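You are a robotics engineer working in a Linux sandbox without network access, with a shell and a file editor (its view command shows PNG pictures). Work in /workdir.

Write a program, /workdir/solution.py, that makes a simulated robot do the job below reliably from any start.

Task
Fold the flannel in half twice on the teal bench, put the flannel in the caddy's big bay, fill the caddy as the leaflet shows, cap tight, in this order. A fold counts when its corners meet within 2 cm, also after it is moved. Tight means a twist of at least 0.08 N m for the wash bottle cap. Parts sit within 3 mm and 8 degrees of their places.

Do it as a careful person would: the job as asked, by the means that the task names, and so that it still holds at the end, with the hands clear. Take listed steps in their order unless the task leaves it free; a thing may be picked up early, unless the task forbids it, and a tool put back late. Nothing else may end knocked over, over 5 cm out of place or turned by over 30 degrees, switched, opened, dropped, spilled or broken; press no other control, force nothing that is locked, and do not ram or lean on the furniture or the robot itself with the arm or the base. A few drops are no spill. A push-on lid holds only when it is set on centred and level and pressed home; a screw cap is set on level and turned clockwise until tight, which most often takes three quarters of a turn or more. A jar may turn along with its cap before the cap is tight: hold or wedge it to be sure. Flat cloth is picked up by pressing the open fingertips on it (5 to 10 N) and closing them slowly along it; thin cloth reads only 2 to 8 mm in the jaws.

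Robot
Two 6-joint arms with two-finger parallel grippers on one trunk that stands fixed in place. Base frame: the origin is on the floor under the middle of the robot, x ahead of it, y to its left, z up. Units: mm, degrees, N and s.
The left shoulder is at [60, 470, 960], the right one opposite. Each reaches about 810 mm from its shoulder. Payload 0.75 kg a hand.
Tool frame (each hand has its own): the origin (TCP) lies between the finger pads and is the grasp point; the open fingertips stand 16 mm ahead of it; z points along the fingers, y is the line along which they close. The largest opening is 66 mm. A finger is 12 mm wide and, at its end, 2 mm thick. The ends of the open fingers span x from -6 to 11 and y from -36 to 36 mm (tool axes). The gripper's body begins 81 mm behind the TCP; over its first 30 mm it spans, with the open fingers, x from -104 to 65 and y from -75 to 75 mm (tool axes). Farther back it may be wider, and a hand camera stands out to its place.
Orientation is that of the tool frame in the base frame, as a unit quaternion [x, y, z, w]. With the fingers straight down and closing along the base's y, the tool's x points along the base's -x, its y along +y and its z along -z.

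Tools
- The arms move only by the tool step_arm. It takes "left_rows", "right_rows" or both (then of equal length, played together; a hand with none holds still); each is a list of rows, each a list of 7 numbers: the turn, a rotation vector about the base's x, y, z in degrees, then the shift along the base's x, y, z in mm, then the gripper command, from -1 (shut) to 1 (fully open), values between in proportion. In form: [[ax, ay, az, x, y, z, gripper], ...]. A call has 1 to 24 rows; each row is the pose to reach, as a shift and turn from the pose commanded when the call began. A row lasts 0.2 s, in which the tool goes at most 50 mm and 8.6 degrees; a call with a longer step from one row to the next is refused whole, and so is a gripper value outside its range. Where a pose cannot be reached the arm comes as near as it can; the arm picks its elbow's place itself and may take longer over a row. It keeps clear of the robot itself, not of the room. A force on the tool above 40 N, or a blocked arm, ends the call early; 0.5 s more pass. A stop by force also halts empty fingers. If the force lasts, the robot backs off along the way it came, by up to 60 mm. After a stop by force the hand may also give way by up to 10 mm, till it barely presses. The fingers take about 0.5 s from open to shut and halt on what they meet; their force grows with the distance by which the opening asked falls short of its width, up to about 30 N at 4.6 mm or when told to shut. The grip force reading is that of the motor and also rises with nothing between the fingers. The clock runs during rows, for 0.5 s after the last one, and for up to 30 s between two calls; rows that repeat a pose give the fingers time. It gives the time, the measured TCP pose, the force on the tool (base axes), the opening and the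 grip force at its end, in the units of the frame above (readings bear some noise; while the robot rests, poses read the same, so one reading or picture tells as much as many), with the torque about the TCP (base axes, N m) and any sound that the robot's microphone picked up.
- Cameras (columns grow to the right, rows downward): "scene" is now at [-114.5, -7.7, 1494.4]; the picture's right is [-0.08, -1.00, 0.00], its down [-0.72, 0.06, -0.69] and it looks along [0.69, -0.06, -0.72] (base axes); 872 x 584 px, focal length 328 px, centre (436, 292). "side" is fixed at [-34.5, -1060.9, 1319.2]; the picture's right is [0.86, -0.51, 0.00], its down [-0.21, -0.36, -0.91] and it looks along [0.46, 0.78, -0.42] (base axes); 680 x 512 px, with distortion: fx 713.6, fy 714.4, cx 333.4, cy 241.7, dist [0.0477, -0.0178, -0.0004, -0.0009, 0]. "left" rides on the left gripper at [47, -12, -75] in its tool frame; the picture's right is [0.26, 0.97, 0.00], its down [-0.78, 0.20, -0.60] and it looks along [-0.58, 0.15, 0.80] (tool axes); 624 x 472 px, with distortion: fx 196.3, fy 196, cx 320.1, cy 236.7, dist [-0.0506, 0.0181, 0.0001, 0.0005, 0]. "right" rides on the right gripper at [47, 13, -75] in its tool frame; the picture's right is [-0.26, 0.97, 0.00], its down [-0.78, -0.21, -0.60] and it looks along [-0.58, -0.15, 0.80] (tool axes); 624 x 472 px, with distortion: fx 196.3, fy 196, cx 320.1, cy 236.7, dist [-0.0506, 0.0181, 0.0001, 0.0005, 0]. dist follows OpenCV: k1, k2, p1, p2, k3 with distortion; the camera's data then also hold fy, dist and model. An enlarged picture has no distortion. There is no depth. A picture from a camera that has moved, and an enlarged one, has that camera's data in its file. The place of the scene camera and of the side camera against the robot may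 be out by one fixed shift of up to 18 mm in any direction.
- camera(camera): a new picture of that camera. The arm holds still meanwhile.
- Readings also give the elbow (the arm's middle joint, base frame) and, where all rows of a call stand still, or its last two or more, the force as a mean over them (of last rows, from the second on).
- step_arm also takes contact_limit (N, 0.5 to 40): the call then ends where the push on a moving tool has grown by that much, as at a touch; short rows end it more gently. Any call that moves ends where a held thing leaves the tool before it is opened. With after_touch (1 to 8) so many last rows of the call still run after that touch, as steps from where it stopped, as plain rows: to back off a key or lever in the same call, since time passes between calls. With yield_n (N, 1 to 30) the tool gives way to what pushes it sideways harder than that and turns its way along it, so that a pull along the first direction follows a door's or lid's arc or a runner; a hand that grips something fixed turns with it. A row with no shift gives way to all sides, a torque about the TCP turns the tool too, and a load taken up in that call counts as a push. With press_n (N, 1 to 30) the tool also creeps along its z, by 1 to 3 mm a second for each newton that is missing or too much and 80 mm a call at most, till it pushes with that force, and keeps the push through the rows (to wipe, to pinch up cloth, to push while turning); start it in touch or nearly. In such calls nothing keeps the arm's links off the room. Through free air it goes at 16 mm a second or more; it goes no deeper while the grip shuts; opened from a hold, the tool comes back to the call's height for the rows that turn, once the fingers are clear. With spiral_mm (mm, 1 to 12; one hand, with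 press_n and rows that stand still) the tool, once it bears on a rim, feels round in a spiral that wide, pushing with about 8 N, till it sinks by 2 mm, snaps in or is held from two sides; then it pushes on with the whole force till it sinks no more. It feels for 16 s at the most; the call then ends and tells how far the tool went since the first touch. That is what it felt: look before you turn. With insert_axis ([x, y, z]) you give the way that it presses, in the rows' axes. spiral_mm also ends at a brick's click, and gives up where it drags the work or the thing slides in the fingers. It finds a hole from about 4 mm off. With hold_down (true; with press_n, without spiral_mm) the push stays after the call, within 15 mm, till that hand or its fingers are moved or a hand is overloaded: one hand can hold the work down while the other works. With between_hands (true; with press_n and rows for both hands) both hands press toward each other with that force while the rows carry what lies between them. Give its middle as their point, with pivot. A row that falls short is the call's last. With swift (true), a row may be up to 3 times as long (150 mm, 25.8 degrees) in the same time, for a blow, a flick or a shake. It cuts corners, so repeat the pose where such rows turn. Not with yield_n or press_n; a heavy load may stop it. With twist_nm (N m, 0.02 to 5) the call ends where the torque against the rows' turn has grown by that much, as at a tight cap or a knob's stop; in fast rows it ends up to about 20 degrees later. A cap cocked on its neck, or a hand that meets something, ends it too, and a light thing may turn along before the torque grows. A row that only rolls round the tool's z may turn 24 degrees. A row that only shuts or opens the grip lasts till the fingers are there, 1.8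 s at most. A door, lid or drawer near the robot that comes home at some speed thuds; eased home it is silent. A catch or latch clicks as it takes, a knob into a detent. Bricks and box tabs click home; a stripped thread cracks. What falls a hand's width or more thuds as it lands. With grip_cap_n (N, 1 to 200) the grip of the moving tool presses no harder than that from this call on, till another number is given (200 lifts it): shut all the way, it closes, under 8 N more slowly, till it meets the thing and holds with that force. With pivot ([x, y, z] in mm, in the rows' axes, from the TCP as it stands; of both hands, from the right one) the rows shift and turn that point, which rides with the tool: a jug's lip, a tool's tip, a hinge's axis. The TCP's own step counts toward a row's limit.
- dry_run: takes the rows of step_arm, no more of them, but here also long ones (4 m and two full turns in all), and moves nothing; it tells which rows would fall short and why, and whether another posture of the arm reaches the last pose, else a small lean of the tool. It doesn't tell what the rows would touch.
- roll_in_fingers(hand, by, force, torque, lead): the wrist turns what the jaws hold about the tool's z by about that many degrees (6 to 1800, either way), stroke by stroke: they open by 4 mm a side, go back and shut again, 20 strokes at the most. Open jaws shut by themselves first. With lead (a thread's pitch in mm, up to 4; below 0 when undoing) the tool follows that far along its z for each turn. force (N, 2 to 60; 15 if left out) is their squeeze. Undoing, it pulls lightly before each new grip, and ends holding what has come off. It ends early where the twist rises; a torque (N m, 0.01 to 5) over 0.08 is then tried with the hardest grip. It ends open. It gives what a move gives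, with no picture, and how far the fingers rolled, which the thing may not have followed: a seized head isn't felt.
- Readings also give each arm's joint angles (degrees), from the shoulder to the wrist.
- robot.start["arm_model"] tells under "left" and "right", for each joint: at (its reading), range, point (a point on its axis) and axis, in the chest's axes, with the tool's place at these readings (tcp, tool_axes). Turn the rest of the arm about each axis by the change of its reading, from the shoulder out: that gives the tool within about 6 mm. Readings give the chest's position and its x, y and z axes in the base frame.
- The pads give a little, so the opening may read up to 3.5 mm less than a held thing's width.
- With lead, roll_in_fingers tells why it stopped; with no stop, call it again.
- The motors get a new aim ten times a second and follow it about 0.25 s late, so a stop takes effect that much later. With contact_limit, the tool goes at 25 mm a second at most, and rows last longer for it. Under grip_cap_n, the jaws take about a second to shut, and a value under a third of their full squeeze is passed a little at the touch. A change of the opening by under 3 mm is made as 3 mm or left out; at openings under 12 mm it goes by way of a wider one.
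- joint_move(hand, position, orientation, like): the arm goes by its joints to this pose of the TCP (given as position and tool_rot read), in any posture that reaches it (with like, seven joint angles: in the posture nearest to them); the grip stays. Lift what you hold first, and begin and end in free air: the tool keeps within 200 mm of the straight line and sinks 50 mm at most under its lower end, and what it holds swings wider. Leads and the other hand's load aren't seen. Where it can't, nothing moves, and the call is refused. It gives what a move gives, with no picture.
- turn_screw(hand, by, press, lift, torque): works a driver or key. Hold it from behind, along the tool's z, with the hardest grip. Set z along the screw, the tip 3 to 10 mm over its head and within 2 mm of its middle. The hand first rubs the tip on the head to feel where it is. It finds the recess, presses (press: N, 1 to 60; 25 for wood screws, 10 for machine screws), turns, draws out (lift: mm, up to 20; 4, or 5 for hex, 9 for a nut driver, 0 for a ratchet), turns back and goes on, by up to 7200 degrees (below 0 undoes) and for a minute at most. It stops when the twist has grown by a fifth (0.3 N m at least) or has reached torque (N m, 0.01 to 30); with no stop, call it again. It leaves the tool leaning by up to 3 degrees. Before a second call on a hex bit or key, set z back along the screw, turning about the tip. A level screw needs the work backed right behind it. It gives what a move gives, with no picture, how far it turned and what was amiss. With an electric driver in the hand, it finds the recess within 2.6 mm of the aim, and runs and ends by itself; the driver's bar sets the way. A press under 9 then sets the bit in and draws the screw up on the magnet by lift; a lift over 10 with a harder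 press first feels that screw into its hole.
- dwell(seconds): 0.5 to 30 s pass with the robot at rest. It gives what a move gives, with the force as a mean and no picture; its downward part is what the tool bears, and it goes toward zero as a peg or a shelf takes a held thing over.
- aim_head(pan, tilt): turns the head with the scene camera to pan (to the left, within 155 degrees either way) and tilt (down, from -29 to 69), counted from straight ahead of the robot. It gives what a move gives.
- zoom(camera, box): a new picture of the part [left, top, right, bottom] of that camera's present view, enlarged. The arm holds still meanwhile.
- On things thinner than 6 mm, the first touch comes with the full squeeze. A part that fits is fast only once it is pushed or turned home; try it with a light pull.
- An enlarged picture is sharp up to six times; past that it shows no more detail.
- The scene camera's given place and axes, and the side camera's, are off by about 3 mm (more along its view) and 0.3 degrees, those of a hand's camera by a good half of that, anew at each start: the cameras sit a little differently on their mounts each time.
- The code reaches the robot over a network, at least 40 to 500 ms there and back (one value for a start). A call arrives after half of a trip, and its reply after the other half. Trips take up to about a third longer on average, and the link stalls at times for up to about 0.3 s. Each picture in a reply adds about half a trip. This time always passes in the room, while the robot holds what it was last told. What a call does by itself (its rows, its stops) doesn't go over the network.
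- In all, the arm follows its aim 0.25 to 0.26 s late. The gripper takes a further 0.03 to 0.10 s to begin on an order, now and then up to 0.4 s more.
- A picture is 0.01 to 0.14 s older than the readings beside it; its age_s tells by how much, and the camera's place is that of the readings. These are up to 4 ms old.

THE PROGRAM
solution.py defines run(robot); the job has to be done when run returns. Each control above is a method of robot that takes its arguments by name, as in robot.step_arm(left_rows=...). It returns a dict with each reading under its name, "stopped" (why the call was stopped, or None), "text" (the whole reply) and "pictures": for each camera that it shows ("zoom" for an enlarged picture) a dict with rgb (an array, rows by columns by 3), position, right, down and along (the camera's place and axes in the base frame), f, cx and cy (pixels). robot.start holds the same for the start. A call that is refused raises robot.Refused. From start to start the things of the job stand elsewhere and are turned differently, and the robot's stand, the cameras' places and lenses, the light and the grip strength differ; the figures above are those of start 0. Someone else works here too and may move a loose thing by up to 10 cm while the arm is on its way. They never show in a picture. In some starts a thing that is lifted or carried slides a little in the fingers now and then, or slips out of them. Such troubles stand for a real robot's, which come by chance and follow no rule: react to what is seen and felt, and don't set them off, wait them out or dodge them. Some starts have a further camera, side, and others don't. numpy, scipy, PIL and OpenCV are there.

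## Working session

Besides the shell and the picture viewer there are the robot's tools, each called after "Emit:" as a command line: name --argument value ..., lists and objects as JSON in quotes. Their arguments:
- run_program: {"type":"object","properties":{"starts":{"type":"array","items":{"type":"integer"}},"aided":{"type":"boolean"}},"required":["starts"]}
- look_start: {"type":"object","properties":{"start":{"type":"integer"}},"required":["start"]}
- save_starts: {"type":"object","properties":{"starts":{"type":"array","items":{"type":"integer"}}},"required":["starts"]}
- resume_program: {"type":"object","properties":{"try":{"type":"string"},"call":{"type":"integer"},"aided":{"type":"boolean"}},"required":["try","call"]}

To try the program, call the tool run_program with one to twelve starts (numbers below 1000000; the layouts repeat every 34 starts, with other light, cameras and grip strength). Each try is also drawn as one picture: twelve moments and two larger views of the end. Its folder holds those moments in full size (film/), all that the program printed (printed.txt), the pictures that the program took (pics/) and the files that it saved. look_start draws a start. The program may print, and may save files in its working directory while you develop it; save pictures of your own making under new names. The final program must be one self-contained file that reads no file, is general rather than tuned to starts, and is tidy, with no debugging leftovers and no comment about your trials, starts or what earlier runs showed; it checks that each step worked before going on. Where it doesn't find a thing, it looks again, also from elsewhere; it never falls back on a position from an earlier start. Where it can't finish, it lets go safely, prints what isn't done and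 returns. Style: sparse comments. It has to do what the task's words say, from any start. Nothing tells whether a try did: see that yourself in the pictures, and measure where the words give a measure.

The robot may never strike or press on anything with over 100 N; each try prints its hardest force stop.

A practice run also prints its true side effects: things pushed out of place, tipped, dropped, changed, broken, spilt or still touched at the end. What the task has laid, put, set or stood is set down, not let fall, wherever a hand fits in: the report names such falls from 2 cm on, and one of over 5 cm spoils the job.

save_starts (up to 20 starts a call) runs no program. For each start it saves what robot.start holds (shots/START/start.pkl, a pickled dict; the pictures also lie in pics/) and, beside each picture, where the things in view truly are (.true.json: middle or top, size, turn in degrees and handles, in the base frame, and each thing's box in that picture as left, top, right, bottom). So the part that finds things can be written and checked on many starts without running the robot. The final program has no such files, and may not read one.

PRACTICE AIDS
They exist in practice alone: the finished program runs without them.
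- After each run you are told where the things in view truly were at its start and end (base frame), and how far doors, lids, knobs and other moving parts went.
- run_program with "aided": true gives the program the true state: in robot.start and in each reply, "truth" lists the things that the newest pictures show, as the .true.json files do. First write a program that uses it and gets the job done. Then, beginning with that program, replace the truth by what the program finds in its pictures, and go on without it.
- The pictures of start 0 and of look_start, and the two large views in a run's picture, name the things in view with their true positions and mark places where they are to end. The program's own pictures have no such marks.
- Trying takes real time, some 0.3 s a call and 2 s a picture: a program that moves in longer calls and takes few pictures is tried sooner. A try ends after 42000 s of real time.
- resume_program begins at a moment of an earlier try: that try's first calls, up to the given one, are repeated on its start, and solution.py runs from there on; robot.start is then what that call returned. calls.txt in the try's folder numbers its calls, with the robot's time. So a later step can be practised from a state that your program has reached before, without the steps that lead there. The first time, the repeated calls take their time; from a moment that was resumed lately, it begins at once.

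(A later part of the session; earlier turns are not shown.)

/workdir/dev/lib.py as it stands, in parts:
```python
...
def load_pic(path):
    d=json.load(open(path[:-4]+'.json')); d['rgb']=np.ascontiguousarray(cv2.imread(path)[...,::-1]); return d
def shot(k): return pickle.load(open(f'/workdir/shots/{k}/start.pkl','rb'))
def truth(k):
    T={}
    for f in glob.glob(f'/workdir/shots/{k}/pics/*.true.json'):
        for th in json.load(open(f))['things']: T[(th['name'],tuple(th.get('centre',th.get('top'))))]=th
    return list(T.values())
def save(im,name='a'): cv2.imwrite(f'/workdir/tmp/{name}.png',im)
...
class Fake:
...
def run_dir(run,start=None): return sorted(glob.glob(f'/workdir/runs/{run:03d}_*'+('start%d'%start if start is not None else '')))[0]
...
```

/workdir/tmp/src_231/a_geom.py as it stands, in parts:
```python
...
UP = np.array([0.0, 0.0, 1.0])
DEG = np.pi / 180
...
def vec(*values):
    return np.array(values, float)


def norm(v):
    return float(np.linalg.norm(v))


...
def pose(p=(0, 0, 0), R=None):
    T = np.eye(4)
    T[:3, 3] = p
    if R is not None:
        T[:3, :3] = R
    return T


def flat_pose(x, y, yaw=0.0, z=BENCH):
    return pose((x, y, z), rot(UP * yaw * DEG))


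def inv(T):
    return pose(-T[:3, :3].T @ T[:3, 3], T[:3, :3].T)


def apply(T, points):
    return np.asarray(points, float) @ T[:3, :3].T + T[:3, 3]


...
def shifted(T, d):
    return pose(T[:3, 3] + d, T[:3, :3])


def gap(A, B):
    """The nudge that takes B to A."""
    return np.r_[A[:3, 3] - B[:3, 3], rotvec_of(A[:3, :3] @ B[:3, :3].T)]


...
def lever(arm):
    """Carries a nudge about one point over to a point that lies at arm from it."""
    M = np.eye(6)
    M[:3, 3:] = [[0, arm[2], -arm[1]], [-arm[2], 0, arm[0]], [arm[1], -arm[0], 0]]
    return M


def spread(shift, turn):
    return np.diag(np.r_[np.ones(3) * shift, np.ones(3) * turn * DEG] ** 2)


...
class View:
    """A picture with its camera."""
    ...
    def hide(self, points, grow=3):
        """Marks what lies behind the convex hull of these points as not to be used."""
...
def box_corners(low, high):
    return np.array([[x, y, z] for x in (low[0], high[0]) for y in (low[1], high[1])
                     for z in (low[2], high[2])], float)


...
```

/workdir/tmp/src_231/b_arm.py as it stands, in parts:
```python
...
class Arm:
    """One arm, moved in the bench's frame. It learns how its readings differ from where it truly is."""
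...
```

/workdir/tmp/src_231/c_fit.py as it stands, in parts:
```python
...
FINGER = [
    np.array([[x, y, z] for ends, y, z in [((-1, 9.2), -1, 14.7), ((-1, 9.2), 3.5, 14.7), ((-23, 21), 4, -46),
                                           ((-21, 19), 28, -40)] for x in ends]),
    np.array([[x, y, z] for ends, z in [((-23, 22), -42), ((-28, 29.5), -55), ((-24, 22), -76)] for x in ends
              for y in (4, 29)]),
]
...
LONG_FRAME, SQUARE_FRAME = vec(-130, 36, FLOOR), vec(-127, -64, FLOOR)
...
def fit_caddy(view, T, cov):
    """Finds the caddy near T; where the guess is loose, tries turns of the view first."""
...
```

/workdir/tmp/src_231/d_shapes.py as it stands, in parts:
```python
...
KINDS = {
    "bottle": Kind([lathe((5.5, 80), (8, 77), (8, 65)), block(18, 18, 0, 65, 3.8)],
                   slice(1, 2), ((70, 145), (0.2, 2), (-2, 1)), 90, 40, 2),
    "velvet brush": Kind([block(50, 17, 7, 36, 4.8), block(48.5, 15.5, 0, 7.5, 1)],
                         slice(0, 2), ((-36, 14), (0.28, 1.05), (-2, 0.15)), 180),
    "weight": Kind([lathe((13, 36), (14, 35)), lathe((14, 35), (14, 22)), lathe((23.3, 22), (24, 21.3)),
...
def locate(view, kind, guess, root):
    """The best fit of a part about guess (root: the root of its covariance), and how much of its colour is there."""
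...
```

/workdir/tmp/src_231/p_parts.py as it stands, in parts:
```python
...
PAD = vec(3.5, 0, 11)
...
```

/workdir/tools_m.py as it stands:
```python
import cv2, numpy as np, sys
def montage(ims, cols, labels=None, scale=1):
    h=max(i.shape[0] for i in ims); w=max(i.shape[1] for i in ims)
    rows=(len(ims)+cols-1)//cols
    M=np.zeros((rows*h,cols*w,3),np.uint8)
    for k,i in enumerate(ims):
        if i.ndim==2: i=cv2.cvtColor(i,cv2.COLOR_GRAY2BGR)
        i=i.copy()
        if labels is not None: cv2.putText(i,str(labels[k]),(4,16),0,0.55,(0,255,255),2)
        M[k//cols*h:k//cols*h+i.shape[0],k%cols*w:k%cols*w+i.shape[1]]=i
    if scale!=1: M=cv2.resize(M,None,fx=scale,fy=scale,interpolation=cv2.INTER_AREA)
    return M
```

View /workdir/runs/231_start1061/film.png

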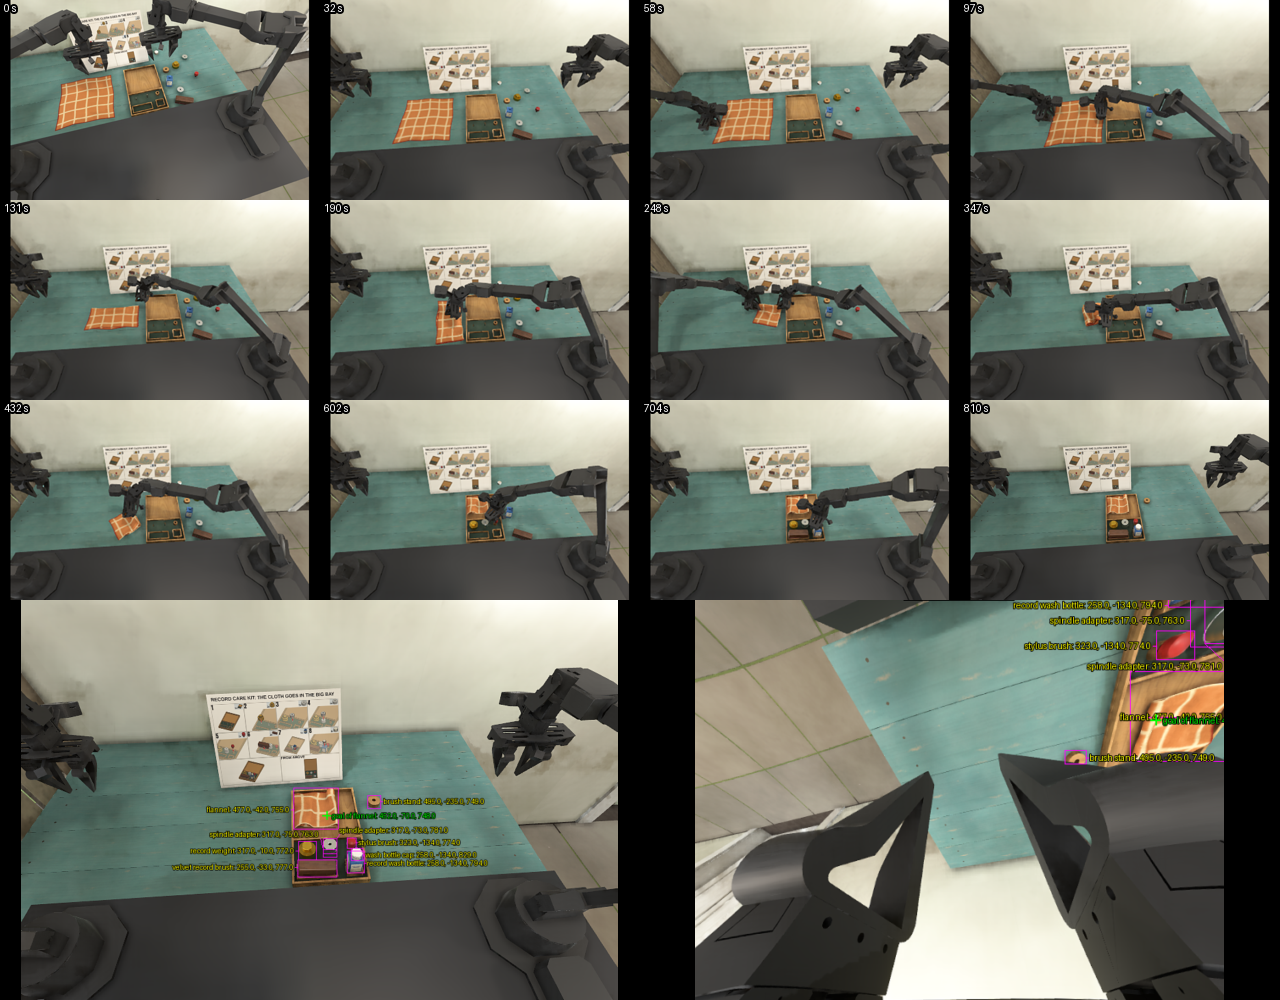

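```bash
cd /workdir && awk 'NR>285 && NR<345' runs/231_start1061/calls.txt | cut -c1-150; ls runs/231_start1061/pics | tail -60 | grep png | tr '\n' ' '; cat dev/zs.py
```

```text
286 604.6 s step_arm
287 606.1 s step_arm
288 606.3 s zoom
289 609.7 s step_arm
290 609.9 s zoom
291 612.0 s step_arm
292 612.2 s zoom
293 613.9 s step_arm
294 615.0 s step_arm
295 616.4 s step_arm
296 617.5 s step_arm
297 621.6 s step_arm
298 621.8 s zoom
299 623.3 s step_arm
300 624.3 s step_arm
301 625.6 s step_arm
302 626.5 s step_arm
303 628.7 s step_arm
304 630.2 s step_arm
305 630.4 s zoom
306 634.7 s step_arm
307 634.9 s zoom
308 637.1 s step_arm
309 637.2 s zoom
310 639.2 s step_arm
311 640.3 s step_arm
312 641.6 s step_arm
313 642.7 s step_arm
314 646.6 s step_arm
315 646.8 s zoom
316 648.3 s step_arm
317 649.6 s step_arm
318 650.7 s step_arm
319 652.9 s step_arm
320 655.2 s step_arm
321 655.4 s zoom
322 661.1 s step_arm
323 661.3 s zoom
324 663.3 s step_arm
325 663.5 s zoom
326 665.0 s step_arm
327 665.9 s step_arm
328 667.0 s step_arm
329 668.4 s step_arm
330 669.5 s step_arm
331 675.1 s step_arm
332 675.3 s zoom
333 676.9 s step_arm
334 677.8 s step_arm
335 679.1 s step_arm
336 680.0 s step_arm
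337 682.0 s step_arm
338 683.9 s step_arm
339 684.1 s zoom
340 687.0 s step_arm
341 687.1 s zoom
342 692.4 s step_arm
343 693.3 s step_arm
344 695.0 s step_arm
284_zoom.png 291_zoom.png 297_zoom.png 299_zoom.png 301_zoom.png 308_zoom.png 316_zoom.png 318_zoom.png 320_zoom.png 326_zoom.png 333_zoom.png 335_zoom.png 337_zoom.png 343_zoom.png 350_zoom.png 353_zoom.png 355_zoom.png 361_zoom.png 367_zoom.png 369_zoom.png 371_zoom.png 379_zoom.png 386_zoom.png 388_zoom.png 397_zoom.png 407_zoom.png 412_zoom.png 422_zoom.png 432_zoom.png 439_zoom.png # zs.py RUN_start cols width lo hi : scene zooms of a (final build) run
from lib import *
r,s=map(int,sys.argv[1].split('_')); cols,w,lo,hi=map(int,sys.argv[2:6])
d=run_dir(r,s); ims=[];names=[]
for f in sorted(glob.glob(d+'/pics/*_zoom.png')):
    n=int(os.path.basename(f)[:3]); j=json.load(open(f[:-4]+'.json'))
    if lo<=n<=hi and j['position'][2]>1400:
        im=cv2.imread(f); ims.append(cv2.resize(im,(w,int(w*.67)),interpolation=cv2.INTER_AREA)); names.append(str(n))
save(montage(ims,cols,names,1.0)); print(len(ims),names)
```

```bash
cd /workdir/dev && cat > zn.py <<'E'
# zn.py RUN_start cols width n1 n2 ... : these zooms of a (final build) run
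from lib import *
r,s=map(int,sys.argv[1].split('_')); cols,w=map(int,sys.argv[2:4])
d=run_dir(r,s); ims=[];names=[]
for n in sys.argv[4:]:
    im=cv2.imread(d+'/pics/%03d_zoom.png'%int(n)); h=int(w*.75); k=min(w/im.shape[1],h/im.shape[0]); im=cv2.resize(im,None,fx=k,fy=k,interpolation=cv2.INTER_AREA)
    o=np.zeros((h,w,3),np.uint8); o[:im.shape[0],:im.shape[1]]=im[:h,:w]; ims.append(o); names.append(n)
save(montage(ims,cols,names,1.0))
E
python3 zn.py 231_1061 3 500 335 337 343 350 361 367
```

```text
(no output)
```

View /workdir/tmp/a.png

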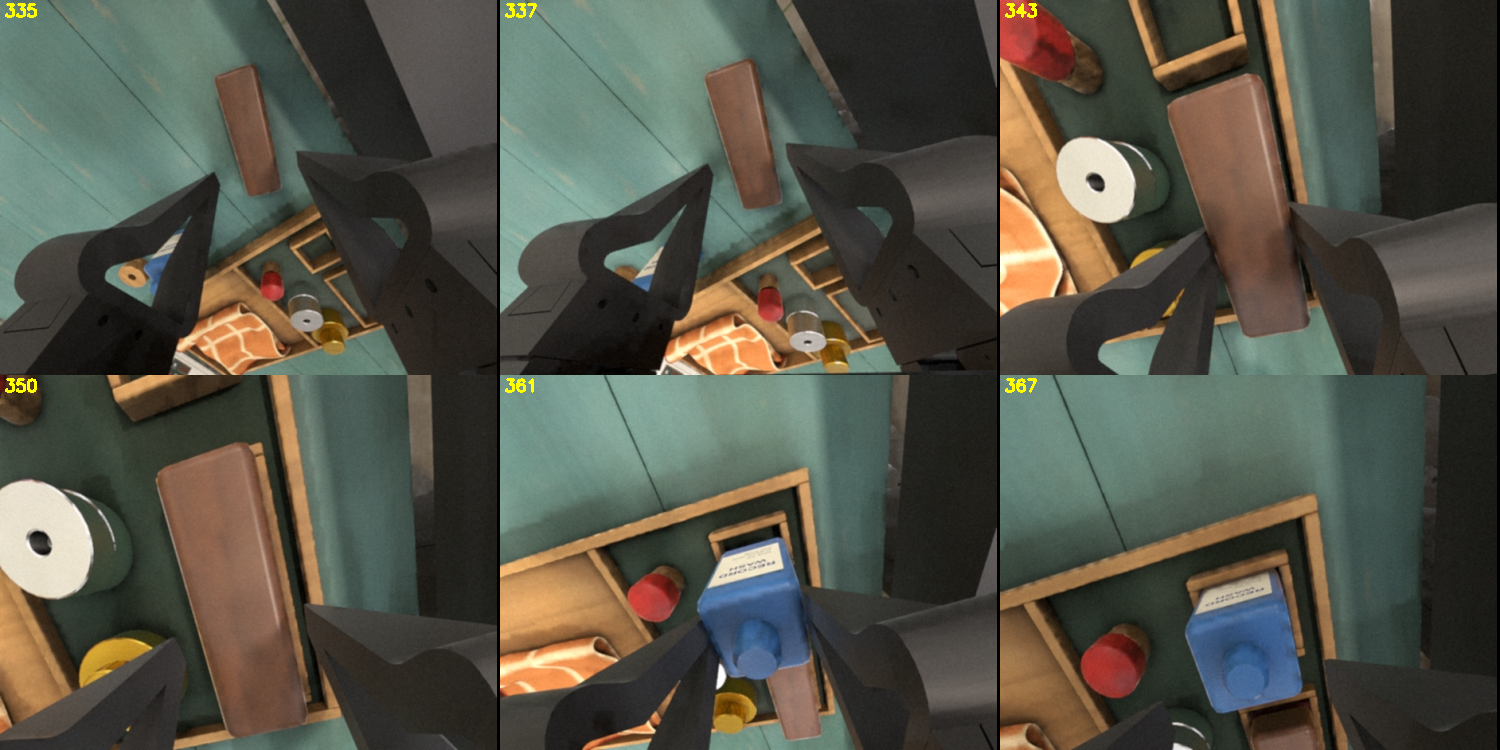

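```bash
cd /workdir && sed -n 1,224p src/c_fit.py; grep -n "def standing_doubt" -A16 src/*.py | cut -d- -f3-; grep -n "def as_level_as" -A8 src/*.py | cut -d- -f3-;  grep -n "def locate" -A32 src/*.py | cut -d- -f3-; grep -n "velvet" src/d_shapes.py
```

```text
# ---------------------------------------------------------------- fitting models to edges

# One finger and its carriage, as convex pieces in the tool frame, counted from its inner face.
FINGER = [
    np.array([[x, y, z] for ends, y, z in [((-1, 9.2), -1, 14.7), ((-1, 9.2), 3.5, 14.7), ((-23, 21), 4, -46),
                                           ((-21, 19), 28, -40)] for x in ends]),
    np.array([[x, y, z] for ends, z in [((-23, 22), -42), ((-28, 29.5), -55), ((-24, 22), -76)] for x in ends
              for y in (4, 29)]),
]


def profiles(image, pixels, normals, offsets, along=(-1, 0, 1)):
    """Samples of the image across each edge."""
    tangents = np.stack([-normals[:, 1], normals[:, 0]], 1)
    line = pixels[:, None] + normals[:, None] * offsets[None, :, None]
    return sum(cv2.remap(image, (line + k * tangents[:, None]).astype(np.float32), None, cv2.INTER_LINEAR,
                         borderMode=cv2.BORDER_REPLICATE) for k in along) / len(along)


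def find_edges(image, pixels, normals, reach, least):
    """The nearest strong step along each normal: a rise in a grey image, any change in a colour one."""
    offsets = np.arange(-reach - 2.5, reach + 2.6, 0.5)
    slope = 2 * ndimage.gaussian_filter1d(profiles(image, pixels, normals, offsets), 1.6, axis=1, order=1)
    if slope.ndim == 3:
        slope = np.sqrt((slope ** 2).mean(2))
    peak = (slope[:, 1:-1] >= slope[:, :-2]) & (slope[:, 1:-1] >= slope[:, 2:]) & (slope[:, 1:-1] > least)
    score = peak * np.sqrt(np.maximum(slope[:, 1:-1], 0)) * np.exp(-0.7 * (offsets[1:-1] / reach) ** 2)
    k = score[:, 4:-4].argmax(1) + 5
    rows = np.arange(len(pixels))
    a, b, c = slope[rows, k - 1], slope[rows, k], slope[rows, k + 1]
    found = offsets[k] + 0.25 * np.clip((a - c) / np.minimum(a - 2 * b + c, -1e-6), -1, 1)
    return found, peak[rows, k - 1]


def edge_normals(view, points, tangents):
    pixels = view.project(points)
    t = unit(view.project(points + 0.3 * tangents) - pixels)
    return pixels, np.stack([-t[:, 1], t[:, 0]], 1)


class Fit:
    """A model's pose in a view, refined from a guess with covariance cov by laying its edges on the picture's."""

    def __init__(self, view, T, cov, stages, guess=None, near=0.8):
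        self.T, self.cov, self.share, self.count = T, cov, 0.0, 0
        guess = T if guess is None else guess
        prior = np.linalg.inv(cov)
        for edges, image, reach, least in stages:
            local, pixels, normals = edges(view, self.T)
            total = len(local)
            if total < 15:
                return
            offset, found = find_edges(image, pixels, normals, reach, least)
            if found.sum() < 12:
                return
            local, normals = local[found], normals[found]
            target = pixels[found] + normals * offset[found, None]
            for scale in (0.5, 0.3, 0.2, 0.15):
                points = apply(self.T, local)
                pixels = view.project(points)
                miss = ((target - pixels) * normals).sum(1)
                pull = np.stack([((view.project(points + 0.01 * e) - pixels) * normals).sum(1)
                                 for e in np.eye(3)], 1) * 100
                J = np.c_[pull, np.cross(points - self.T[:3, 3], pull)]
                # Neighbouring edge points err together, so each counts for less.
                weight = 0.5 / (1 + (miss / (scale * max(reach, 2.5))) ** 2) / max(1, reach / 3) ** 2
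                self.info = J.T @ (J * weight[:, None])
                step = np.linalg.solve(self.info + prior, J.T @ (weight * miss) + prior @ gap(guess, self.T))
                self.T = nudged(self.T, step)
        self.cov = np.linalg.inv(self.info + prior)
        self.count = int((np.abs(miss - J @ step) < near).sum())
        self.share = self.count / total


def fit_fingers(view, mount, width):
    """The camera's true place on the hand, from the outline of the open fingertips; None if they don't show."""
    heel, toe = vec(-0.44, width / 2 - 0.68, 14.15), vec(8.64, width / 2 - 0.68, 14.15)
    lines = [(heel, toe - heel, np.linspace(0.15, 0.85, 7)), (heel, vec(-0.358, 0.098, -1), np.linspace(2, 40, 14)),
             (toe + vec(0, 3.53, 0), vec(0.215, 0.392, -1), np.linspace(2, 22, 9))]
    local, tangents, cores = np.array([np.array([start + way * k, unit(way), (0, width / 2 + 4, -4)]) * (1, side, 1)
                                       for side in (-1, 1) for start, way, steps in lines
                                       for k in steps]).transpose(1, 0, 2)

    def edges(view, T):
        pixels, normals = edge_normals(view, apply(T, local), tangents)
        outward = np.sign(((pixels - view.project(apply(T, cores))) * normals).sum(1))
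        return local, pixels, normals * outward[:, None]

    view = copy.copy(view)
    view.T = mount
    grey = 16 * np.sqrt(view.rgb.max(2).astype(np.float32))
    M = lever(-mount[:3, 3])
    fit = Fit(view, np.eye(4), M @ spread(2.0, 0.2) @ M.T, [(edges, grey, reach, 3) for reach in (9, 7, 5, 3, 2)])
    return inv(fit.T) @ mount if fit.share > 0.8 else None


# ---------------------------------------------------------------- the caddy (its own frame, z from the bench)

FLOOR, RIM = 13.0, 22.0
BAY = vec(66.5, 0, 8)
SHORT_PEG, TALL_PEG, SOCKET = vec(-68, 60, FLOOR), vec(-68, -4, FLOOR), vec(-62, -64, FLOOR)
LONG_FRAME, SQUARE_FRAME = vec(-130, 36, FLOOR), vec(-127, -64, FLOOR)
OUTLINE = np.array([[-165, -103, 0], [165, -103, 0], [165, 103, 0], [-165, 103, 0]], float)


def frame_walls(centre, a, b, wall, foot, top):
    x, y = centre[:2]
    return [[[x - a, y - b, foot], [x - a + wall, y + b, top]], [[x + a - wall, y - b, foot], [x + a, y + b, top]],
            [[x - a, y - b, foot], [x + a, y - b + wall, top]], [[x - a, y + b - wall, foot], [x + a, y + b, top]]]


WALLS = np.array(frame_walls((0, 0), 165, 103, 6, 0, RIM) + [[[-31.9, -97, FLOOR], [-26.2, 97, RIM - 0.05]]]
                 + frame_walls(LONG_FRAME, 21.8, 54.8, 3.9, FLOOR, RIM - 0.05)
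                 + frame_walls(SQUARE_FRAME, 22.57, 22.57, 3.9, FLOOR, 28), float)
SOLIDS = np.concatenate([WALLS, [[[-26, -97, 0], [159, 97, 8]], [[-159, -97, 0], [-26, 97, FLOOR]]]])


def wall_edges(step=4.0):
    lines = [(vec(-159, s * 97, FLOOR), vec(-32, s * 97, FLOOR)) for s in (-1, 1)]
    lines.append((vec(-159, -97, FLOOR), vec(-159, 97, FLOOR)))
    for low, high in WALLS:
        corners = box_corners(low, high)
        lines += [(corners[i], corners[i | bit]) for i in range(8) for bit in (1, 2, 4) if not i & bit]
    points, tangents = [], []
    for a, b in lines:
        count = max(1, int(norm(b - a) / step))
        points += [a + (b - a) * (k + 0.5) / count for k in range(count)]
        tangents += [unit(b - a)] * count
    return np.array(points), np.array(tangents)


WALL_POINTS, WALL_TANGENTS = wall_edges()


def first_hit(boxes, eye, rays):
    rays = np.where(np.abs(rays) < 1e-9, 1e-9, rays)[:, None]
    a, b = (boxes[None, :, 0] - eye) / rays, (boxes[None, :, 1] - eye) / rays
    near, far = np.minimum(a, b).max(-1), np.maximum(a, b).min(-1)
    near = np.where((near <= far) & (near > 0), near, 1e6)
    return np.where(near.min(1) < 1e6, near.argmin(1), -1), near.min(1)


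def caddy_edges(view, T, creases=True):
    """The caddy's visible edges, with normals that point to the brighter wood."""
    pixels, normals = edge_normals(view, apply(T, WALL_POINTS), WALL_TANGENTS @ T[:3, :3].T)
    eye = apply(inv(T), view.eye)
    keep = np.nonzero(view.sees(pixels))[0]
    to = WALL_POINTS[keep] - eye
    keep = keep[first_hit(SOLIDS, eye, unit(to))[1] > np.linalg.norm(to, axis=1) - 0.05]
    pixels, normals = pixels[keep], normals[keep]

    def level(offset):
        rays = view.rays(pixels + normals * offset) @ T[:3, :3]
        solid, distance = first_hit(SOLIDS, eye, rays)
        top = creases & (eye[2] + rays[:, 2] * distance > SOLIDS[solid, 1, 2] - 1e-3)
        return np.where((solid < 0) | (solid > len(WALLS)), 0, np.where(solid == len(WALLS), -1, 1 + top))

    a, b = level(0.3), level(-0.3)
    clear = (a != b) & (a >= 0) & (b >= 0) & (a == level(2.0)) & (b == level(-2.0))
    return WALL_POINTS[keep][clear], pixels[clear], (normals * np.where(a > b, 1, -1)[:, None])[clear]


def caddy_outline(view, T):
    return caddy_edges(view, T, creases=False)


def fit_caddy(view, T, cov):
    """Finds the caddy near T; where the guess is loose, tries turns of the view first."""
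    rgb = view.rgb.astype(np.float32)
    if view.f[0] > 600:
        rgb = cv2.GaussianBlur(rgb, (0, 0), 0.9)
    hue, wood = rgb[..., 0] - rgb[..., 1], rgb[..., 0] - 0.6 * rgb[..., 1]
    fine = [(caddy_edges, wood, reach, 2.5) for reach in (2.5, 2, 2)]
    local, pixels, normals = caddy_outline(view, T)
    if len(local) < 30:
        return Fit(view, T, cov, fine)
    points = apply(T, local[::len(local) // 150 + 1])
    normals = normals[::len(local) // 150 + 1]
    root = np.linalg.cholesky(cov)
    drift = np.mean(sum(((view.project(apply(nudged(T, d), local)) - pixels) ** 2).sum(1) for d in root.T)) ** 0.5
    starts = [T]
    if drift > 3:
        soft = cv2.GaussianBlur(hue, (0, 0), max(2.0, drift / 8))
        slope = np.dstack([cv2.Sobel(soft, cv2.CV_32F, 1, 0), cv2.Sobel(soft, cv2.CV_32F, 0, 1)])
        slope /= np.linalg.norm(slope, axis=2, keepdims=True) + 12
        draws = np.random.default_rng(0).normal(size=(6000, 6)) @ root.T * 1.2
        for shrink in (0.35, 0.15, 0):
            arm = points - T[:3, 3]
            swing = np.cross(draws[:, None, 3:], arm)
            moved = points + draws[:, None, :3] + swing + np.cross(draws[:, None, 3:], swing) / 2
            at = np.clip(view.project(moved), 0, view.size - 1).round().astype(int)
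            order = np.argsort(-(slope[at[..., 1], at[..., 0]] * normals).sum((1, 2)))
            best = draws[order[:20]]
            draws = np.repeat(best, 150, 0) + np.random.default_rng(1).normal(size=(3000, 6)) @ root.T * shrink
        starts += [nudged(T, d) for d in best[[0, 4, 12]]]
    rough = [(caddy_outline, hue, reach, 2.0) for reach in ((8, 6, 4, 3) if drift > 3 else (4, 3))]
    fits = []
    for start in starts[::-1]:
        fits.append(Fit(view, start, cov, rough + fine, guess=T))
        if fits[-1].share > 0.85:
            break
    return max(fits, key=lambda fit: fit.count)


def spot_caddy(view):
    """The caddy's rough pose from a wide view, by matching its plan. The bay's colour suits wood and flannel."""
    plan = Plan((100, -650), (900, 500), 4.0)
    flat, valid = plan.warp(view, BENCH + RIM)
    patch = Plan((-185, -185), (185, 185), 1.0)
    best = (-1.0, None)
    for yaw in range(-45, 46, 3):
        turn = flat_pose(0, 0, yaw, 0)
        picture = np.full(patch.shape + (3,), (70, 110, 100), np.float32)
        for (low, high), colour in zip(SOLIDS[::-1], [(45, 58, 48), (165, 115, 70)] + [(175, 120, 72)] * len(WALLS)):
            picture[patch.fill(apply(turn, box_corners(low, high)[[0, 2, 6, 4]]))] = colour
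        picture[patch.fill(apply(turn, box_corners(BAY - 76, BAY + 76)[[0, 2, 6, 4]]))] = (205, 120, 70)
        inside = patch.fill(apply(turn, OUTLINE * 1.12)).astype(np.float32)
        picture, inside = (cv2.resize(a, (93, 93), interpolation=cv2.INTER_AREA) for a in (picture, inside))
        score = cv2.matchTemplate(flat, picture, cv2.TM_CCOEFF_NORMED, mask=np.dstack([inside] * 3))
        score = np.nan_to_num(score, posinf=0, neginf=0) * valid[46:-46, 46:-46]
        cell = np.unravel_index(score.argmax(), score.shape)
        if score[cell] > best[0]:
            best = (float(score[cell]), flat_pose(*plan.world(np.add(cell, 46)), yaw))
    return best
src/d_shapes.py:51:def standing_doubt(kind, T, shift, rise, turn):
    """The root of the covariance of a part's pose that rests on something level."""
    turn = turn if kind.turn or lies(T) else 0.01
    return lever(-T[:3, :3] @ kind.middle) @ np.diag(vec(shift, shift, rise, 0.3 * DEG, 0.3 * DEG, turn * DEG))


KINDS = {
    "bottle": Kind([lathe((5.5, 80), (8, 77), (8, 65)), block(18, 18, 0, 65, 3.8)],
                   slice(1, 2), ((70, 145), (0.2, 2), (-2, 1)), 90, 40, 2),
    "velvet brush": Kind([block(50, 17, 7, 36, 4.8), block(48.5, 15.5, 0, 7.5, 1)],
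                         slice(0, 2), ((-36, 14), (0.28, 1.05), (-2, 0.15)), 180),
    "weight": Kind([lathe((13, 36), (14, 35)), lathe((14, 35), (14, 22)), lathe((23.3, 22), (24, 21.3)),
                    lathe((24, 21.3), (24, 0.7), (23.3, 0))], slice(0, 4), ((-105, -48), (0.4, 4), (-2, 1)), rests=2),
    "stylus brush": Kind([lathe((6.8, 40), (12.3, 35.7), (12.3, 19.8)), lathe((4.65, 19.8), (4.65, 3), (2.8, 0))],
                         slice(0, 1), ((-13, 16), (0.68, 4), (-2, 1)), rests=3),
    "stand": Kind([lathe((5.7, 17)), lathe((20, 17)), lathe((20, 17), (20, 0))],
                  slice(1, 3), ((-50, -24), (0.32, 1.1), (-1.5, 1)), label=14),
src/d_shapes.py:47:def as_level_as(T, guess):
    return nudged(guess, gap(T, guess) * vec(1, 1, 1, 0, 0, 1))


def standing_doubt(kind, T, shift, rise, turn):
    """The root of the covariance of a part's pose that rests on something level."""
    turn = turn if kind.turn or lies(T) else 0.01
    return lever(-T[:3, :3] @ kind.middle) @ np.diag(vec(shift, shift, rise, 0.3 * DEG, 0.3 * DEG, turn * DEG))

src/d_shapes.py:164:def locate(view, kind, guess, root):
    """The best fit of a part about guess (root: the root of its covariance), and how much of its colour is there."""
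    like = likeness(view, kind, guess[:3, 3])
    cov = root @ root.T
    fits = [fit_part(view, kind, guess, cov)]
    for width in (0.5, 1.0):
        if max(fit.share for fit in fits) < 0.8:
            fits.append(fit_part(view, kind, seek(view, kind, like, guess, root * width)[1], cov, guess))
    best = max(fits, key=lambda fit: fit.share + 0.04 * (fit is fits[0]))
    return best, seek(view, kind, like, best.T, np.diag(vec(0.3, 0.3, 0.3, 0, 0, 0)))[0]


def cap_reversed(view, T):
    """Whether the end of the cap that faces the camera shows the bore where T has the top, or the top where it has the bore."""
    toward_eye = unit(apply(inv(T), view.eye) - 9 * UP)[2]
    rim, inner = (view.pick(tones(view)[2], view.project(apply(T, ring(radius, 18 * (toward_eye > 0))))) for radius in (10.5, 5.5))
    note('  bore', toward_eye, np.abs(inner - np.median(rim)).mean())  #dev
    return abs(toward_eye) > 0.25 and (np.abs(inner - np.median(rim)).mean() > 0.22) == (toward_eye > 0)


def spot_parts(view, kind, low, high, rest):
    """Fits of the parts of this kind that seem to rest in this way within these bounds, with their scores."""
    like = likeness(view, kind, np.r_[np.add(low, high)[:2] / 2, BENCH])
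    plan, lying = Plan(low, high, 3.0), lies(rest)
    flat, valid = plan.warp(view, BENCH + apply(rest, kind.middle)[2], cv2.GaussianBlur(like, (0, 0), 1.0))
    size = np.sqrt(apply(rest, kind.skin)[:, :2].max(0).prod()) / 3
    blob = cv2.GaussianBlur(flat * valid, (0, 0), 0.7 * size) - 0.7 * cv2.GaussianBlur(flat * valid, (0, 0), 2 * size)
    peaks = np.argwhere((blob > 0.08) & (blob >= ndimage.maximum_filter(blob, 9)))
    found = []
    for cell in sorted(peaks, key=lambda cell: -blob[tuple(cell)])[:8 if stands(rest) else 3]:
        starts = [flat_pose(*plan.world(cell), yaw) @ rest for yaw in range(0, 360 if lying else kind.turn or 1, 30)]
        hits = [seek(view, kind, like, T, standing_doubt(kind, T, 7, 0, 12)) for T in starts]
        for score, T in sorted(hits, key=lambda hit: -hit[0])[:3 if lying else 1]:
60:    "velvet brush": Kind([block(50, 17, 7, 36, 4.8), block(48.5, 15.5, 0, 7.5, 1)],
```

```bash
cd /workdir/dev && cat lib.py | head -60; grep -n "class View" -A40 ../src/a_geom.py; cat ../runs/231_start1061/pics/350_zoom.json | head -c 600; ls ../runs/231_start1061 ../runs/231_start1061/pics | head -30
```

```text
import sys,glob,os,json,pickle,time
sys.path.insert(0,'/workdir')
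from tools_m import montage
for _f in sorted(glob.glob('/workdir/src/[a-y]_*.py')): exec(compile(open(_f).read(),_f,'exec'))
np.set_printoptions(linewidth=200,suppress=True,precision=2)
def load_pic(path):
    d=json.load(open(path[:-4]+'.json')); d['rgb']=np.ascontiguousarray(cv2.imread(path)[...,::-1]); return d
def shot(k): return pickle.load(open(f'/workdir/shots/{k}/start.pkl','rb'))
def truth(k):
    T={}
    for f in glob.glob(f'/workdir/shots/{k}/pics/*.true.json'):
        for th in json.load(open(f))['things']: T[(th['name'],tuple(th.get('centre',th.get('top'))))]=th
    return list(T.values())
def save(im,name='a'): cv2.imwrite(f'/workdir/tmp/{name}.png',im)
def bgr(a): return np.ascontiguousarray(np.clip(a,0,255).astype(np.uint8)[...,::-1])
def dots(view,px,K=2,box=None,im=None,col=(255,255,255)):
    box=np.array(box if box is not None else [0,0,*view.size]).astype(int)
    if im is None: im=cv2.resize(bgr(view.rgb[box[1]:box[3],box[0]:box[2]]),None,fx=K,fy=K,interpolation=cv2.INTER_CUBIC)
    for u in px: cv2.circle(im,tuple(int(a) for a in (u-box[:2]+.5)*K),1,col,-1)
    return im
def note(*a): print(*a)
def load_log(run):
    d=glob.glob(f'/workdir/runs/{run:03d}_*')[0]
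    return d,pickle.load(open(d+'/log.pkl','rb'))
def keep_view(*a,**k): pass
def checkpoint(*a): pass
def cloth_note(*a,**k): pass
class Fake:
    pass
def run_dir(run,start=None): return sorted(glob.glob(f'/workdir/runs/{run:03d}_*'+('start%d'%start if start is not None else '')))[0]
def kept_views(run,start=None,calls=None):
    """[(view, extras)] for keep_view() calls of a run"""
    d=run_dir(run,start); pics={}
    for f in glob.glob(d+'/pics/*.png'):
        j=json.load(open(f[:-4]+'.json')); pics[f]=j
    out=[]
    for f in sorted(glob.glob(d+'/view_*.pkl')):
        if calls is not None and int(f[-7:-4]) not in calls: continue
        k=pickle.load(open(f,'rb')); v=View.__new__(View); v.__dict__.update(k.pop('view')[1])
        if 'jpg' in v.__dict__:
            import zlib
            v.rgb=cv2.imdecode(v.__dict__.pop('jpg'),1); v.hidden=np.unpackbits(np.frombuffer(zlib.decompress(v.hidden),np.uint8))[:v.rgb[...,0].size].reshape(v.rgb.shape[:2])>0
        if 'rgb' not in v.__dict__:
            g=min(pics,key=lambda g:norm(np.array(pics[g]['position'])-v.told[:3,3])+abs(pics[g]['f']-v.f[0])+abs(pics[g]['cx']-.5-v.c[0]))
            v.rgb=np.ascontiguousarray(cv2.imread(g)[...,::-1])
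        if 'hidden' not in v.__dict__: v.hidden=np.zeros(v.rgb.shape[:2],bool)
        k['file']=f; out.append((v,k))
    return out
130:class View:
131-    """A picture with its camera."""
132-
133-    def __init__(self, picture):
134-        self.rgb = np.asarray(picture["rgb"])
135-        axes = np.column_stack([picture["right"], picture["down"], picture["along"]])
136-        self.T = self.told = pose(picture["position"], square_up(axes))
137-        self.f = vec(picture["f"], picture.get("fy", picture["f"]))
138-        self.c = vec(picture["cx"], picture["cy"]) - 0.5
139-        self.dist = np.array(picture.get("dist", [0.0] * 5), float)
140-        self.size = vec(self.rgb.shape[1], self.rgb.shape[0])
141-        self.hidden = np.zeros(self.rgb.shape[:2], bool)
142-
143-    @property
144-    def eye(self):
145-        return self.T[:3, 3]
146-
147-    def _bend(self, x, y):
148-        k1, k2, p1, p2, k3 = self.dist
149-        r2 = np.minimum(x * x + y * y, 6.0)
150-        return (1 + r2 * (k1 + r2 * (k2 + r2 * k3)),
151-                2 * p1 * x * y + p2 * (r2 + 2 * x * x), p1 * (r2 + 2 * y * y) + 2 * p2 * x * y)
152-
153-    def project(self, points):
154-        X = (np.asarray(points, float) - self.eye) @ self.T[:3, :3]
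155-        z = np.maximum(X[..., 2], 0.02 * np.linalg.norm(X, axis=-1) + 1e-6)
156-        x, y = X[..., 0] / z, X[..., 1] / z
157-        g, dx, dy = self._bend(x, y)
158-        return np.stack([x * g + dx, y * g + dy], -1) * self.f + self.c
159-
160-    def rays(self, pixels):
161-        d = (np.asarray(pixels, float) - self.c) / self.f
162-        x, y = d[..., 0], d[..., 1]
163-        for _ in range(8 if self.dist.any() else 0):
164-            g, dx, dy = self._bend(x, y)
165-            x, y = (d[..., 0] - dx) / g, (d[..., 1] - dy) / g
166-        return unit(np.stack([x, y, np.ones_like(x)], -1) @ self.T[:3, :3].T)
167-
168-    def on_plane(self, pixels, z):
169-        D = self.rays(pixels)
170-        return self.eye + D * ((z - self.eye[2]) / np.minimum(D[..., 2], -1e-3))[..., None]
{"position": [242.0, -45.2, 906.7], "right": [-0.9616, 0.2711, -0.0407], "down": [0.2355, 0.8929, 0.3839], "along": [0.1405, 0.3597, -0.9224], "f": 375.2, "cx": 307.8, "cy": 395.8, "age_s": 0.034}../runs/231_start1061:
calls.txt
film
film.png
pics
printed.txt
solution.py

../runs/231_start1061/pics:
000_left.json
000_left.png
000_right.json
000_right.png
000_scene.json
000_scene.png
000_side.json
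000_side.png
007_scene.json
007_scene.png
008_zoom.json
008_zoom.png
011_left.json
011_left.png
013_left.json
013_left.png
016_left.json
016_left.png
018_left.json
018_left.png
021_left.json
```

```bash
cd /workdir/dev && cat > vt.py <<'E'
# vt.py RUN... : tilt fits of the seated velvet brush in final-build runs
from lib import *
f=Fake(); f.start=shot(0); A=Arm(f,'right'); K=KINDS['velvet brush']
def pics(d):
    out=[]
    for f in sorted(glob.glob(d+'/pics/*_zoom.png')):
        j=json.load(open(f[:-4]+'.json'))
        if j['position'][2]<1000: out.append((f,j))
    return out
cases=[]
for r in sys.argv[1:]:
  for d in sorted(glob.glob('/workdir/runs/%s*'%r)):
    k=int(d.split('start')[-1])%34; c={t['name']:t for t in truth(k)}['record care caddy']['centre']; C=flat_pose(c[0],c[1])
    seat=pose(LONG_FRAME)@flat_pose(0,0,90,0); got=0
    for f,j in pics(d)[-30:]:
        if norm((j['position']-apply(C,LONG_FRAME))[:2])>150: continue
        v=View(load_pic(f)); tool=v.T@inv(A.lens)
        if norm((apply(tool,PAD)-apply(C,LONG_FRAME))[:2])>45: continue
        got+=1; last=(f,v,tool)
    if not got: continue
    f,v,tool=last
    for side in (-1,1):
        for part in FINGER: v.hide(apply(tool,(part+vec(0,43/2,0))*vec(1,side,1)))
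    w=copy.copy(v); fit=fit_caddy(w,C,spread(10,2.5))
    w.hide(apply(fit.T@seat,K.points),4); w.hide(apply(fit.T,box_corners((-22,-93,10),(155,93,24))))
    fit=fit_caddy(w,fit.T,spread(3,1))
    cases.append((f,v,fit.T@seat,fit.share))
pickle.dump(cases,open('/workdir/tmp/velvet.pkl','wb'))
print(len(cases))
E
timeout 550 python3 vt.py 231 184
cat > vt2.py <<'E'
from lib import *
K=KINDS['velvet brush']
for f,v,T,sh in pickle.load(open('/workdir/tmp/velvet.pkl','rb')):
    row=[]
    for tilt in (0.3,3):
        root=lever(-T[:3,:3]@K.middle)@np.diag(vec(2,2,2,tilt*DEG,tilt*DEG,3*DEG))
        fit,score=locate(v,K,T,root); g=gap(fit.T,T)/vec(1,1,1,DEG,DEG,DEG)
        row.append('%.2f %3d %s top %.1f'%(fit.share,fit.count,g.round(1),(apply(fit.T,K.box)-apply(T,K.box))[:,2].max()))
    print(f[14:27],f[-12:-9],'%.2f'%sh,' | '.join(row))
E
python3 vt2.py
```

```text
23
231_start1054 342 0.56 0.68 208 [ 0.4 -3.  -2.1 -0.2  0.   0.3] top -1.9 | 0.63 189 [-0.3 -0.1 -1.9 -1.6  1.6  0. ] top -0.0
231_start1055 416 0.77 0.80 260 [ 0.5 -0.2 -0.3 -0.4 -0.1 -0. ] top 0.1 | 0.82 267 [ 1.  -1.1  0.6 -2.3 -1.4 -0.6] top 3.0
231_start1056 345 0.63 0.84 284 [ 1.5 -2.6 -3.6 -0.3 -0.   0.6] top -3.3 | 0.73 236 [ 0.9 -0.2 -1.4 -1.5 -0.4  0.5] top 0.0
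231_start1057 354 0.78 0.86 284 [ 0.4 -0.1 -0.1 -0.1 -0.  -0.1] top 0.0 | 0.90 293 [ 1.8 -0.5 -0.7 -0.9 -2.8 -0.1] top 0.9
231_start1058 337 0.79 0.78 256 [ 0.7 -0.2  0.3 -0.2 -0.   0.1] top 0.6 | 0.78 257 [ 1.  -1.3  1.2 -2.5 -0.9 -0.5] top 3.7
231_start1059 348 0.80 0.93 300 [ 0.2 -0.4 -1.8 -0.1  0.  -0.3] top -1.8 | 0.93 302 [ 0.  -0.4 -1.8 -0.2  0.2 -0.3] top -1.6
231_start1060 355 0.78 0.86 278 [-0.3 -0.1 -1.6  0.2  0.   0. ] top -1.4 | 0.84 272 [-0.6 -0.1 -1.6  0.4  0.5  0. ] top -1.1
231_start1061 350 0.79 0.62 215 [-0.2  1.3  2.6  0.2  0.  -0.4] top 2.8 | 0.86 299 [ 0.5  2.9  4.   4.8 -1.  -0.6] top 8.4
231_start1062 323 0.91 0.86 277 [-0.  -0.3 -0.  -0.4  0.6 -0.1] top 0.5 | 0.94 301 [-0.4 -0.2 -0.9  0.   2.  -0.1] top -0.2
231_start1063 365 0.80 0.76 251 [-0.  -3.2  3.2 -0.2 -0.1  0.1] top 3.4 | 0.76 249 [ 1.  -1.6  1.6 -2.7 -1.2 -0.4] top 4.4
231_start1064 356 0.76 0.89 291 [ 0.1 -0.2 -1.2  0.2  0.1  0.3] top -1.0 | 0.90 294 [-0.4 -0.2 -1.1  0.3  1.1  0.2] top -0.5
231_start1065 383 0.77 0.81 272 [ 0.5  0.3  1.  -0.2 -0.   0.1] top 1.1 | 0.84 281 [ 1.5  0.2  0.7 -0.5 -1.9  0. ] top 1.6
184_start1020 384 0.81 0.91 296 [ 0.1  0.4 -1.5 -0.2 -0.1 -0.1] top -1.3 | 0.90 293 [ 0.4  0.3 -1.5 -0.6 -0.7 -0.1] top -0.8
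184_start1022 345 0.79 0.70 223 [ 0.4  0.1 -0.1 -0.2 -0.   0.5] top 0.1 | 0.80 248 [ 0.9 -1.1  0.7 -2.1 -1.5  0.1] top 3.0
184_start1026 358 0.82 0.79 258 [0.3 0.  0.7 0.1 0.  0.3] top 0.8 | 0.80 257 [ 1.5 -0.8 -0.4 -1.5 -2.1  0. ] top 1.5
184_start1027 350 0.81 0.87 285 [-0.   0.9 -0.6 -0.2 -0.  -0.2] top -0.4 | 0.87 290 [-0.1  0.7 -0.6 -0.8  0.1 -0.3] top 0.2
184_start1029 345 0.59 0.80 241 [ 1.5  0.  -1.5  0.2  0.   0. ] top -1.3 | 0.87 276 [-0.1 -2.1  2.   1.4  3.8  0.1] top 4.2
184_start1034 342 0.82 0.81 263 [ 0.4  0.1  0.4 -0.  -0.   0.3] top 0.4 | 0.83 269 [ 1.3 -0.2 -0.1 -0.5 -1.7  0.2] top 0.9
184_start1035 384 0.77 0.86 275 [-0.3  0.2 -0.9  0.2  0.1 -0. ] top -0.8 | 0.87 279 [-0.5  0.3 -1.   0.4  0.5 -0. ] top -0.5
184_start1036 354 0.54 0.68 221 [ 1.8 -2.3 -0.7 -0.2  0.   0.5] top -0.5 | 0.80 258 [ 0.7 -2.6 -0.3 -1.1  2.1  0.4] top 1.5
184_start1038 323 0.79 0.91 292 [ 0.5 -0.  -1.6 -0.1 -0.   0.3] top -1.5 | 0.89 286 [-0.9 -0.2 -1.3 -0.5  2.7  0.2] top -0.1
184_start1040 352 0.60 0.74 237 [-0.1  0.3 -1.4 -0.2  0.   0.6] top -1.2 | 0.69 222 [ 0.4 -1.6 -3.1 -4.   0.1 -0.3] top 0.3
184_start1042 638 0.66 0.83 260 [ 1.1 -0.9  1.  -0.3 -0.  -0. ] top 1.3 | 0.85 269 [ 1.  -1.1  1.1 -0.8  0.2 -0.1] top 1.9
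```

```bash
cd /workdir/dev && cat > vt3.py <<'E'
from lib import *
f=Fake(); f.start=shot(0); A=Arm(f,'right'); K=KINDS['velvet brush']
seat=pose(LONG_FRAME)@flat_pose(0,0,90,0)
for f,v0,T,sh in pickle.load(open('/workdir/tmp/velvet.pkl','rb')):
    fs=sorted(glob.glob(os.path.dirname(f)+'/*_zoom.png')); g=fs[fs.index(f)-1]
    v=View(load_pic(g)); tool=v.T@inv(A.lens)
    for side in (-1,1):
        for part in FINGER: v.hide(apply(tool,(part+vec(0,33/2,0))*vec(1,side,1)))
    C=T@inv(seat); G=shifted(T,21*UP)
    w=copy.copy(v); w.hide(apply(G,K.points),12); w.hide(apply(C,box_corners((-22,-93,10),(155,93,24))))
    cf=fit_caddy(w,C,spread(3,1)); T=cf.T@seat; G=shifted(T,21*UP)
    row=[]
    for tilt in (1,6):
        fit,score=locate(v,K,G,lever(-T[:3,:3]@K.middle)@np.diag(vec(3,3,3,tilt*DEG,1*DEG,2*DEG)))
        row.append('%.2f %3d %s'%(fit.share,fit.count,(gap(fit.T,G)/vec(1,1,1,DEG,DEG,DEG)).round(1)))
    print(g[14:27],g[-12:-9],'%.2f'%cf.share,' | '.join(row),'lean %.0f'%np.degrees(np.arccos(-tool[2,2])),'pad',(apply(inv(fit.T)@tool,PAD)).round(1))
E
python3 vt3.py
```

```text
231_start1054 336 0.52 0.80 192 [ 0.2 -2.4 -3.3 -1.5  0.5  0.8] | 0.79 188 [ 0.3 -3.  -2.4 -2.9  0.4  0.9] lean 2 pad [-2.4 -4.7 19.1]
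231_start1055 408 0.66 0.87 212 [-4.5 -3.7 -2.5 -1.2 -0.1  0.1] | 0.87 208 [-4.5 -3.7 -2.5 -1.2 -0.1  0.1] lean 1 pad [-0.2 -3.1 18.6]
231_start1056 337 0.69 0.80 201 [-0.6  0.6 -0.8 -2.5  0.3  0.1] | 0.86 210 [-0.7 -0.   0.2 -4.3  0.6  0.2] lean 2 pad [ 3.2 -2.4 16.2]
231_start1057 348 0.78 0.84 212 [-2.1 -0.8  1.2 -1.4 -0.1 -0.7] | 0.84 212 [-2.1 -0.8  1.2 -1.5 -0.1 -0.8] lean 3 pad [ 1.  -1.2 18.7]
231_start1058 328 0.82 0.84 202 [-1.4 -0.5  2.7 -1.  -0.2  0.4] | 0.84 202 [-1.4 -0.5  2.7 -1.1 -0.2  0.4] lean 1 pad [ 0.2 -2.8 16. ]
231_start1059 341 0.86 0.79 189 [-2.8 -0.5  2.3 -1.   0.  -0.4] | 0.76 182 [-2.5 -1.   1.8 -1.9 -0.1 -0.9] lean 4 pad [-0.1 -2.3 19.9]
231_start1060 349 0.77 0.87 214 [-0.1 -0.6  0.2 -0.3  0.4  0.4] | 0.87 214 [-0.1 -0.6  0.2 -0.3  0.4  0.4] lean 1 pad [ 0.7 -1.  21.6]
231_start1061 343 0.83 0.77 195 [-4.4 -2.9 -0.7 -1.8 -0.6 -0.2] | 0.78 200 [-4.4 -2.9 -0.7 -2.1 -0.3 -0.5] lean 16 pad [-0.4 -1.8 19.1]
231_start1062 314 0.69 0.00   0 [0. 0. 0. 0. 0. 0.] | 0.00   0 [0. 0. 0. 0. 0. 0.] lean 3 pad [-329.7  -29.5    8.8]
231_start1063 359 0.67 0.82 196 [-2.6 -4.  -1.3 -0.7 -0.   0.3] | 0.82 197 [-2.6 -4.  -1.3 -0.7 -0.   0.3] lean 2 pad [-1.  -1.5 21.8]
231_start1064 346 0.66 0.86 208 [-3.7  1.1  3.4  0.1 -0.1  0.2] | 0.86 208 [-3.7  1.1  3.4  0.1 -0.1  0.2] lean 5 pad [-0.2 -3.1 22.5]
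231_start1065 376 0.74 0.68 170 [-2.2  0.8 -1.2 -0.9 -0.2  0.1] | 0.64 161 [-1.5 -0.8 -2.9 -4.1 -0.3 -1.1] lean 3 pad [ 1.9 -1.9 20.5]
184_start1020 378 0.82 0.80 194 [-1.2 -1.5 -2.2  0.7 -0.2 -0.5] | 0.81 195 [-1.2 -1.5 -2.3  0.7 -0.2 -0.5] lean 2 pad [-1.  -2.7 22.5]
184_start1022 333 0.77 0.77 183 [-1.2 -1.5 -5.5  1.6  0.1 -0.5] | 0.78 185 [-1.2 -1.5 -5.5  1.7  0.  -0.5] lean 1 pad [-1.3 -2.8 17.4]
184_start1026 352 0.82 0.79 195 [-1.7 -2.4 -3.  -1.9 -0.1  0.1] | 0.79 192 [-1.5 -3.  -3.5 -3.  -0.1 -0.2] lean 2 pad [ 0.7 -2.5 27. ]
184_start1027 343 0.80 0.87 221 [-2.   1.2 -0.5 -1.2 -0.8  0.2] | 0.88 223 [-2.   1.2 -0.4 -1.3 -0.8  0.2] lean 16 pad [-1.5 -3.9 21.4]
184_start1029 337 0.59 0.74 173 [ 0.8 -1.6 -8.7  1.6  0.1 -0.6] | 0.75 177 [ 0.5  0.  -7.3  5.3  0.3 -0.2] lean 2 pad [ 2.6 -7.2 39.4]
184_start1034 336 0.83 0.83 200 [-0.9  0.8 -0.3  0.9  0.1  0.7] | 0.83 199 [-0.8  0.8 -0.3  1.   0.   0.7] lean 2 pad [ 0.3 -2.6 20.5]
184_start1035 376 0.77 0.89 214 [-2.7 -2.7 -3.3 -1.9 -0.2 -0.2] | 0.88 211 [-2.8 -2.7 -3.3 -1.9 -0.2 -0.3] lean 2 pad [-2.  -1.7 22.7]
184_start1036 346 0.56 0.77 193 [ 1.2 -0.6 -6.5  1.1  1.  -0. ] | 0.78 196 [ 1.2 -0.6 -6.5  1.3  1.1 -0. ] lean 2 pad [-0.2 -4.1 20.6]
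184_start1038 316 0.70 0.86 212 [-2.9 -1.6  1.6 -0.8 -0.3  0.5] | 0.85 209 [-3.  -1.6  1.6 -0.9 -0.3  0.5] lean 3 pad [ 0.6 -3.7 19.7]
184_start1040 346 0.62 0.69 169 [-0.5  0.4 -0.8 -1.5 -0.1  0.9] | 0.73 176 [-0.  -1.6 -2.6 -5.1  0.5 -0.4] lean 1 pad [ 1.1 -2.6 19.2]
184_start1042 628 0.72 0.79 189 [-3.7 -3.2  4.1  0.7 -0.   0.7] | 0.79 191 [-3.7 -3.2  4.1  0.8 -0.1  0.7] lean 5 pad [ 3.9 -0.6 20.7]
```

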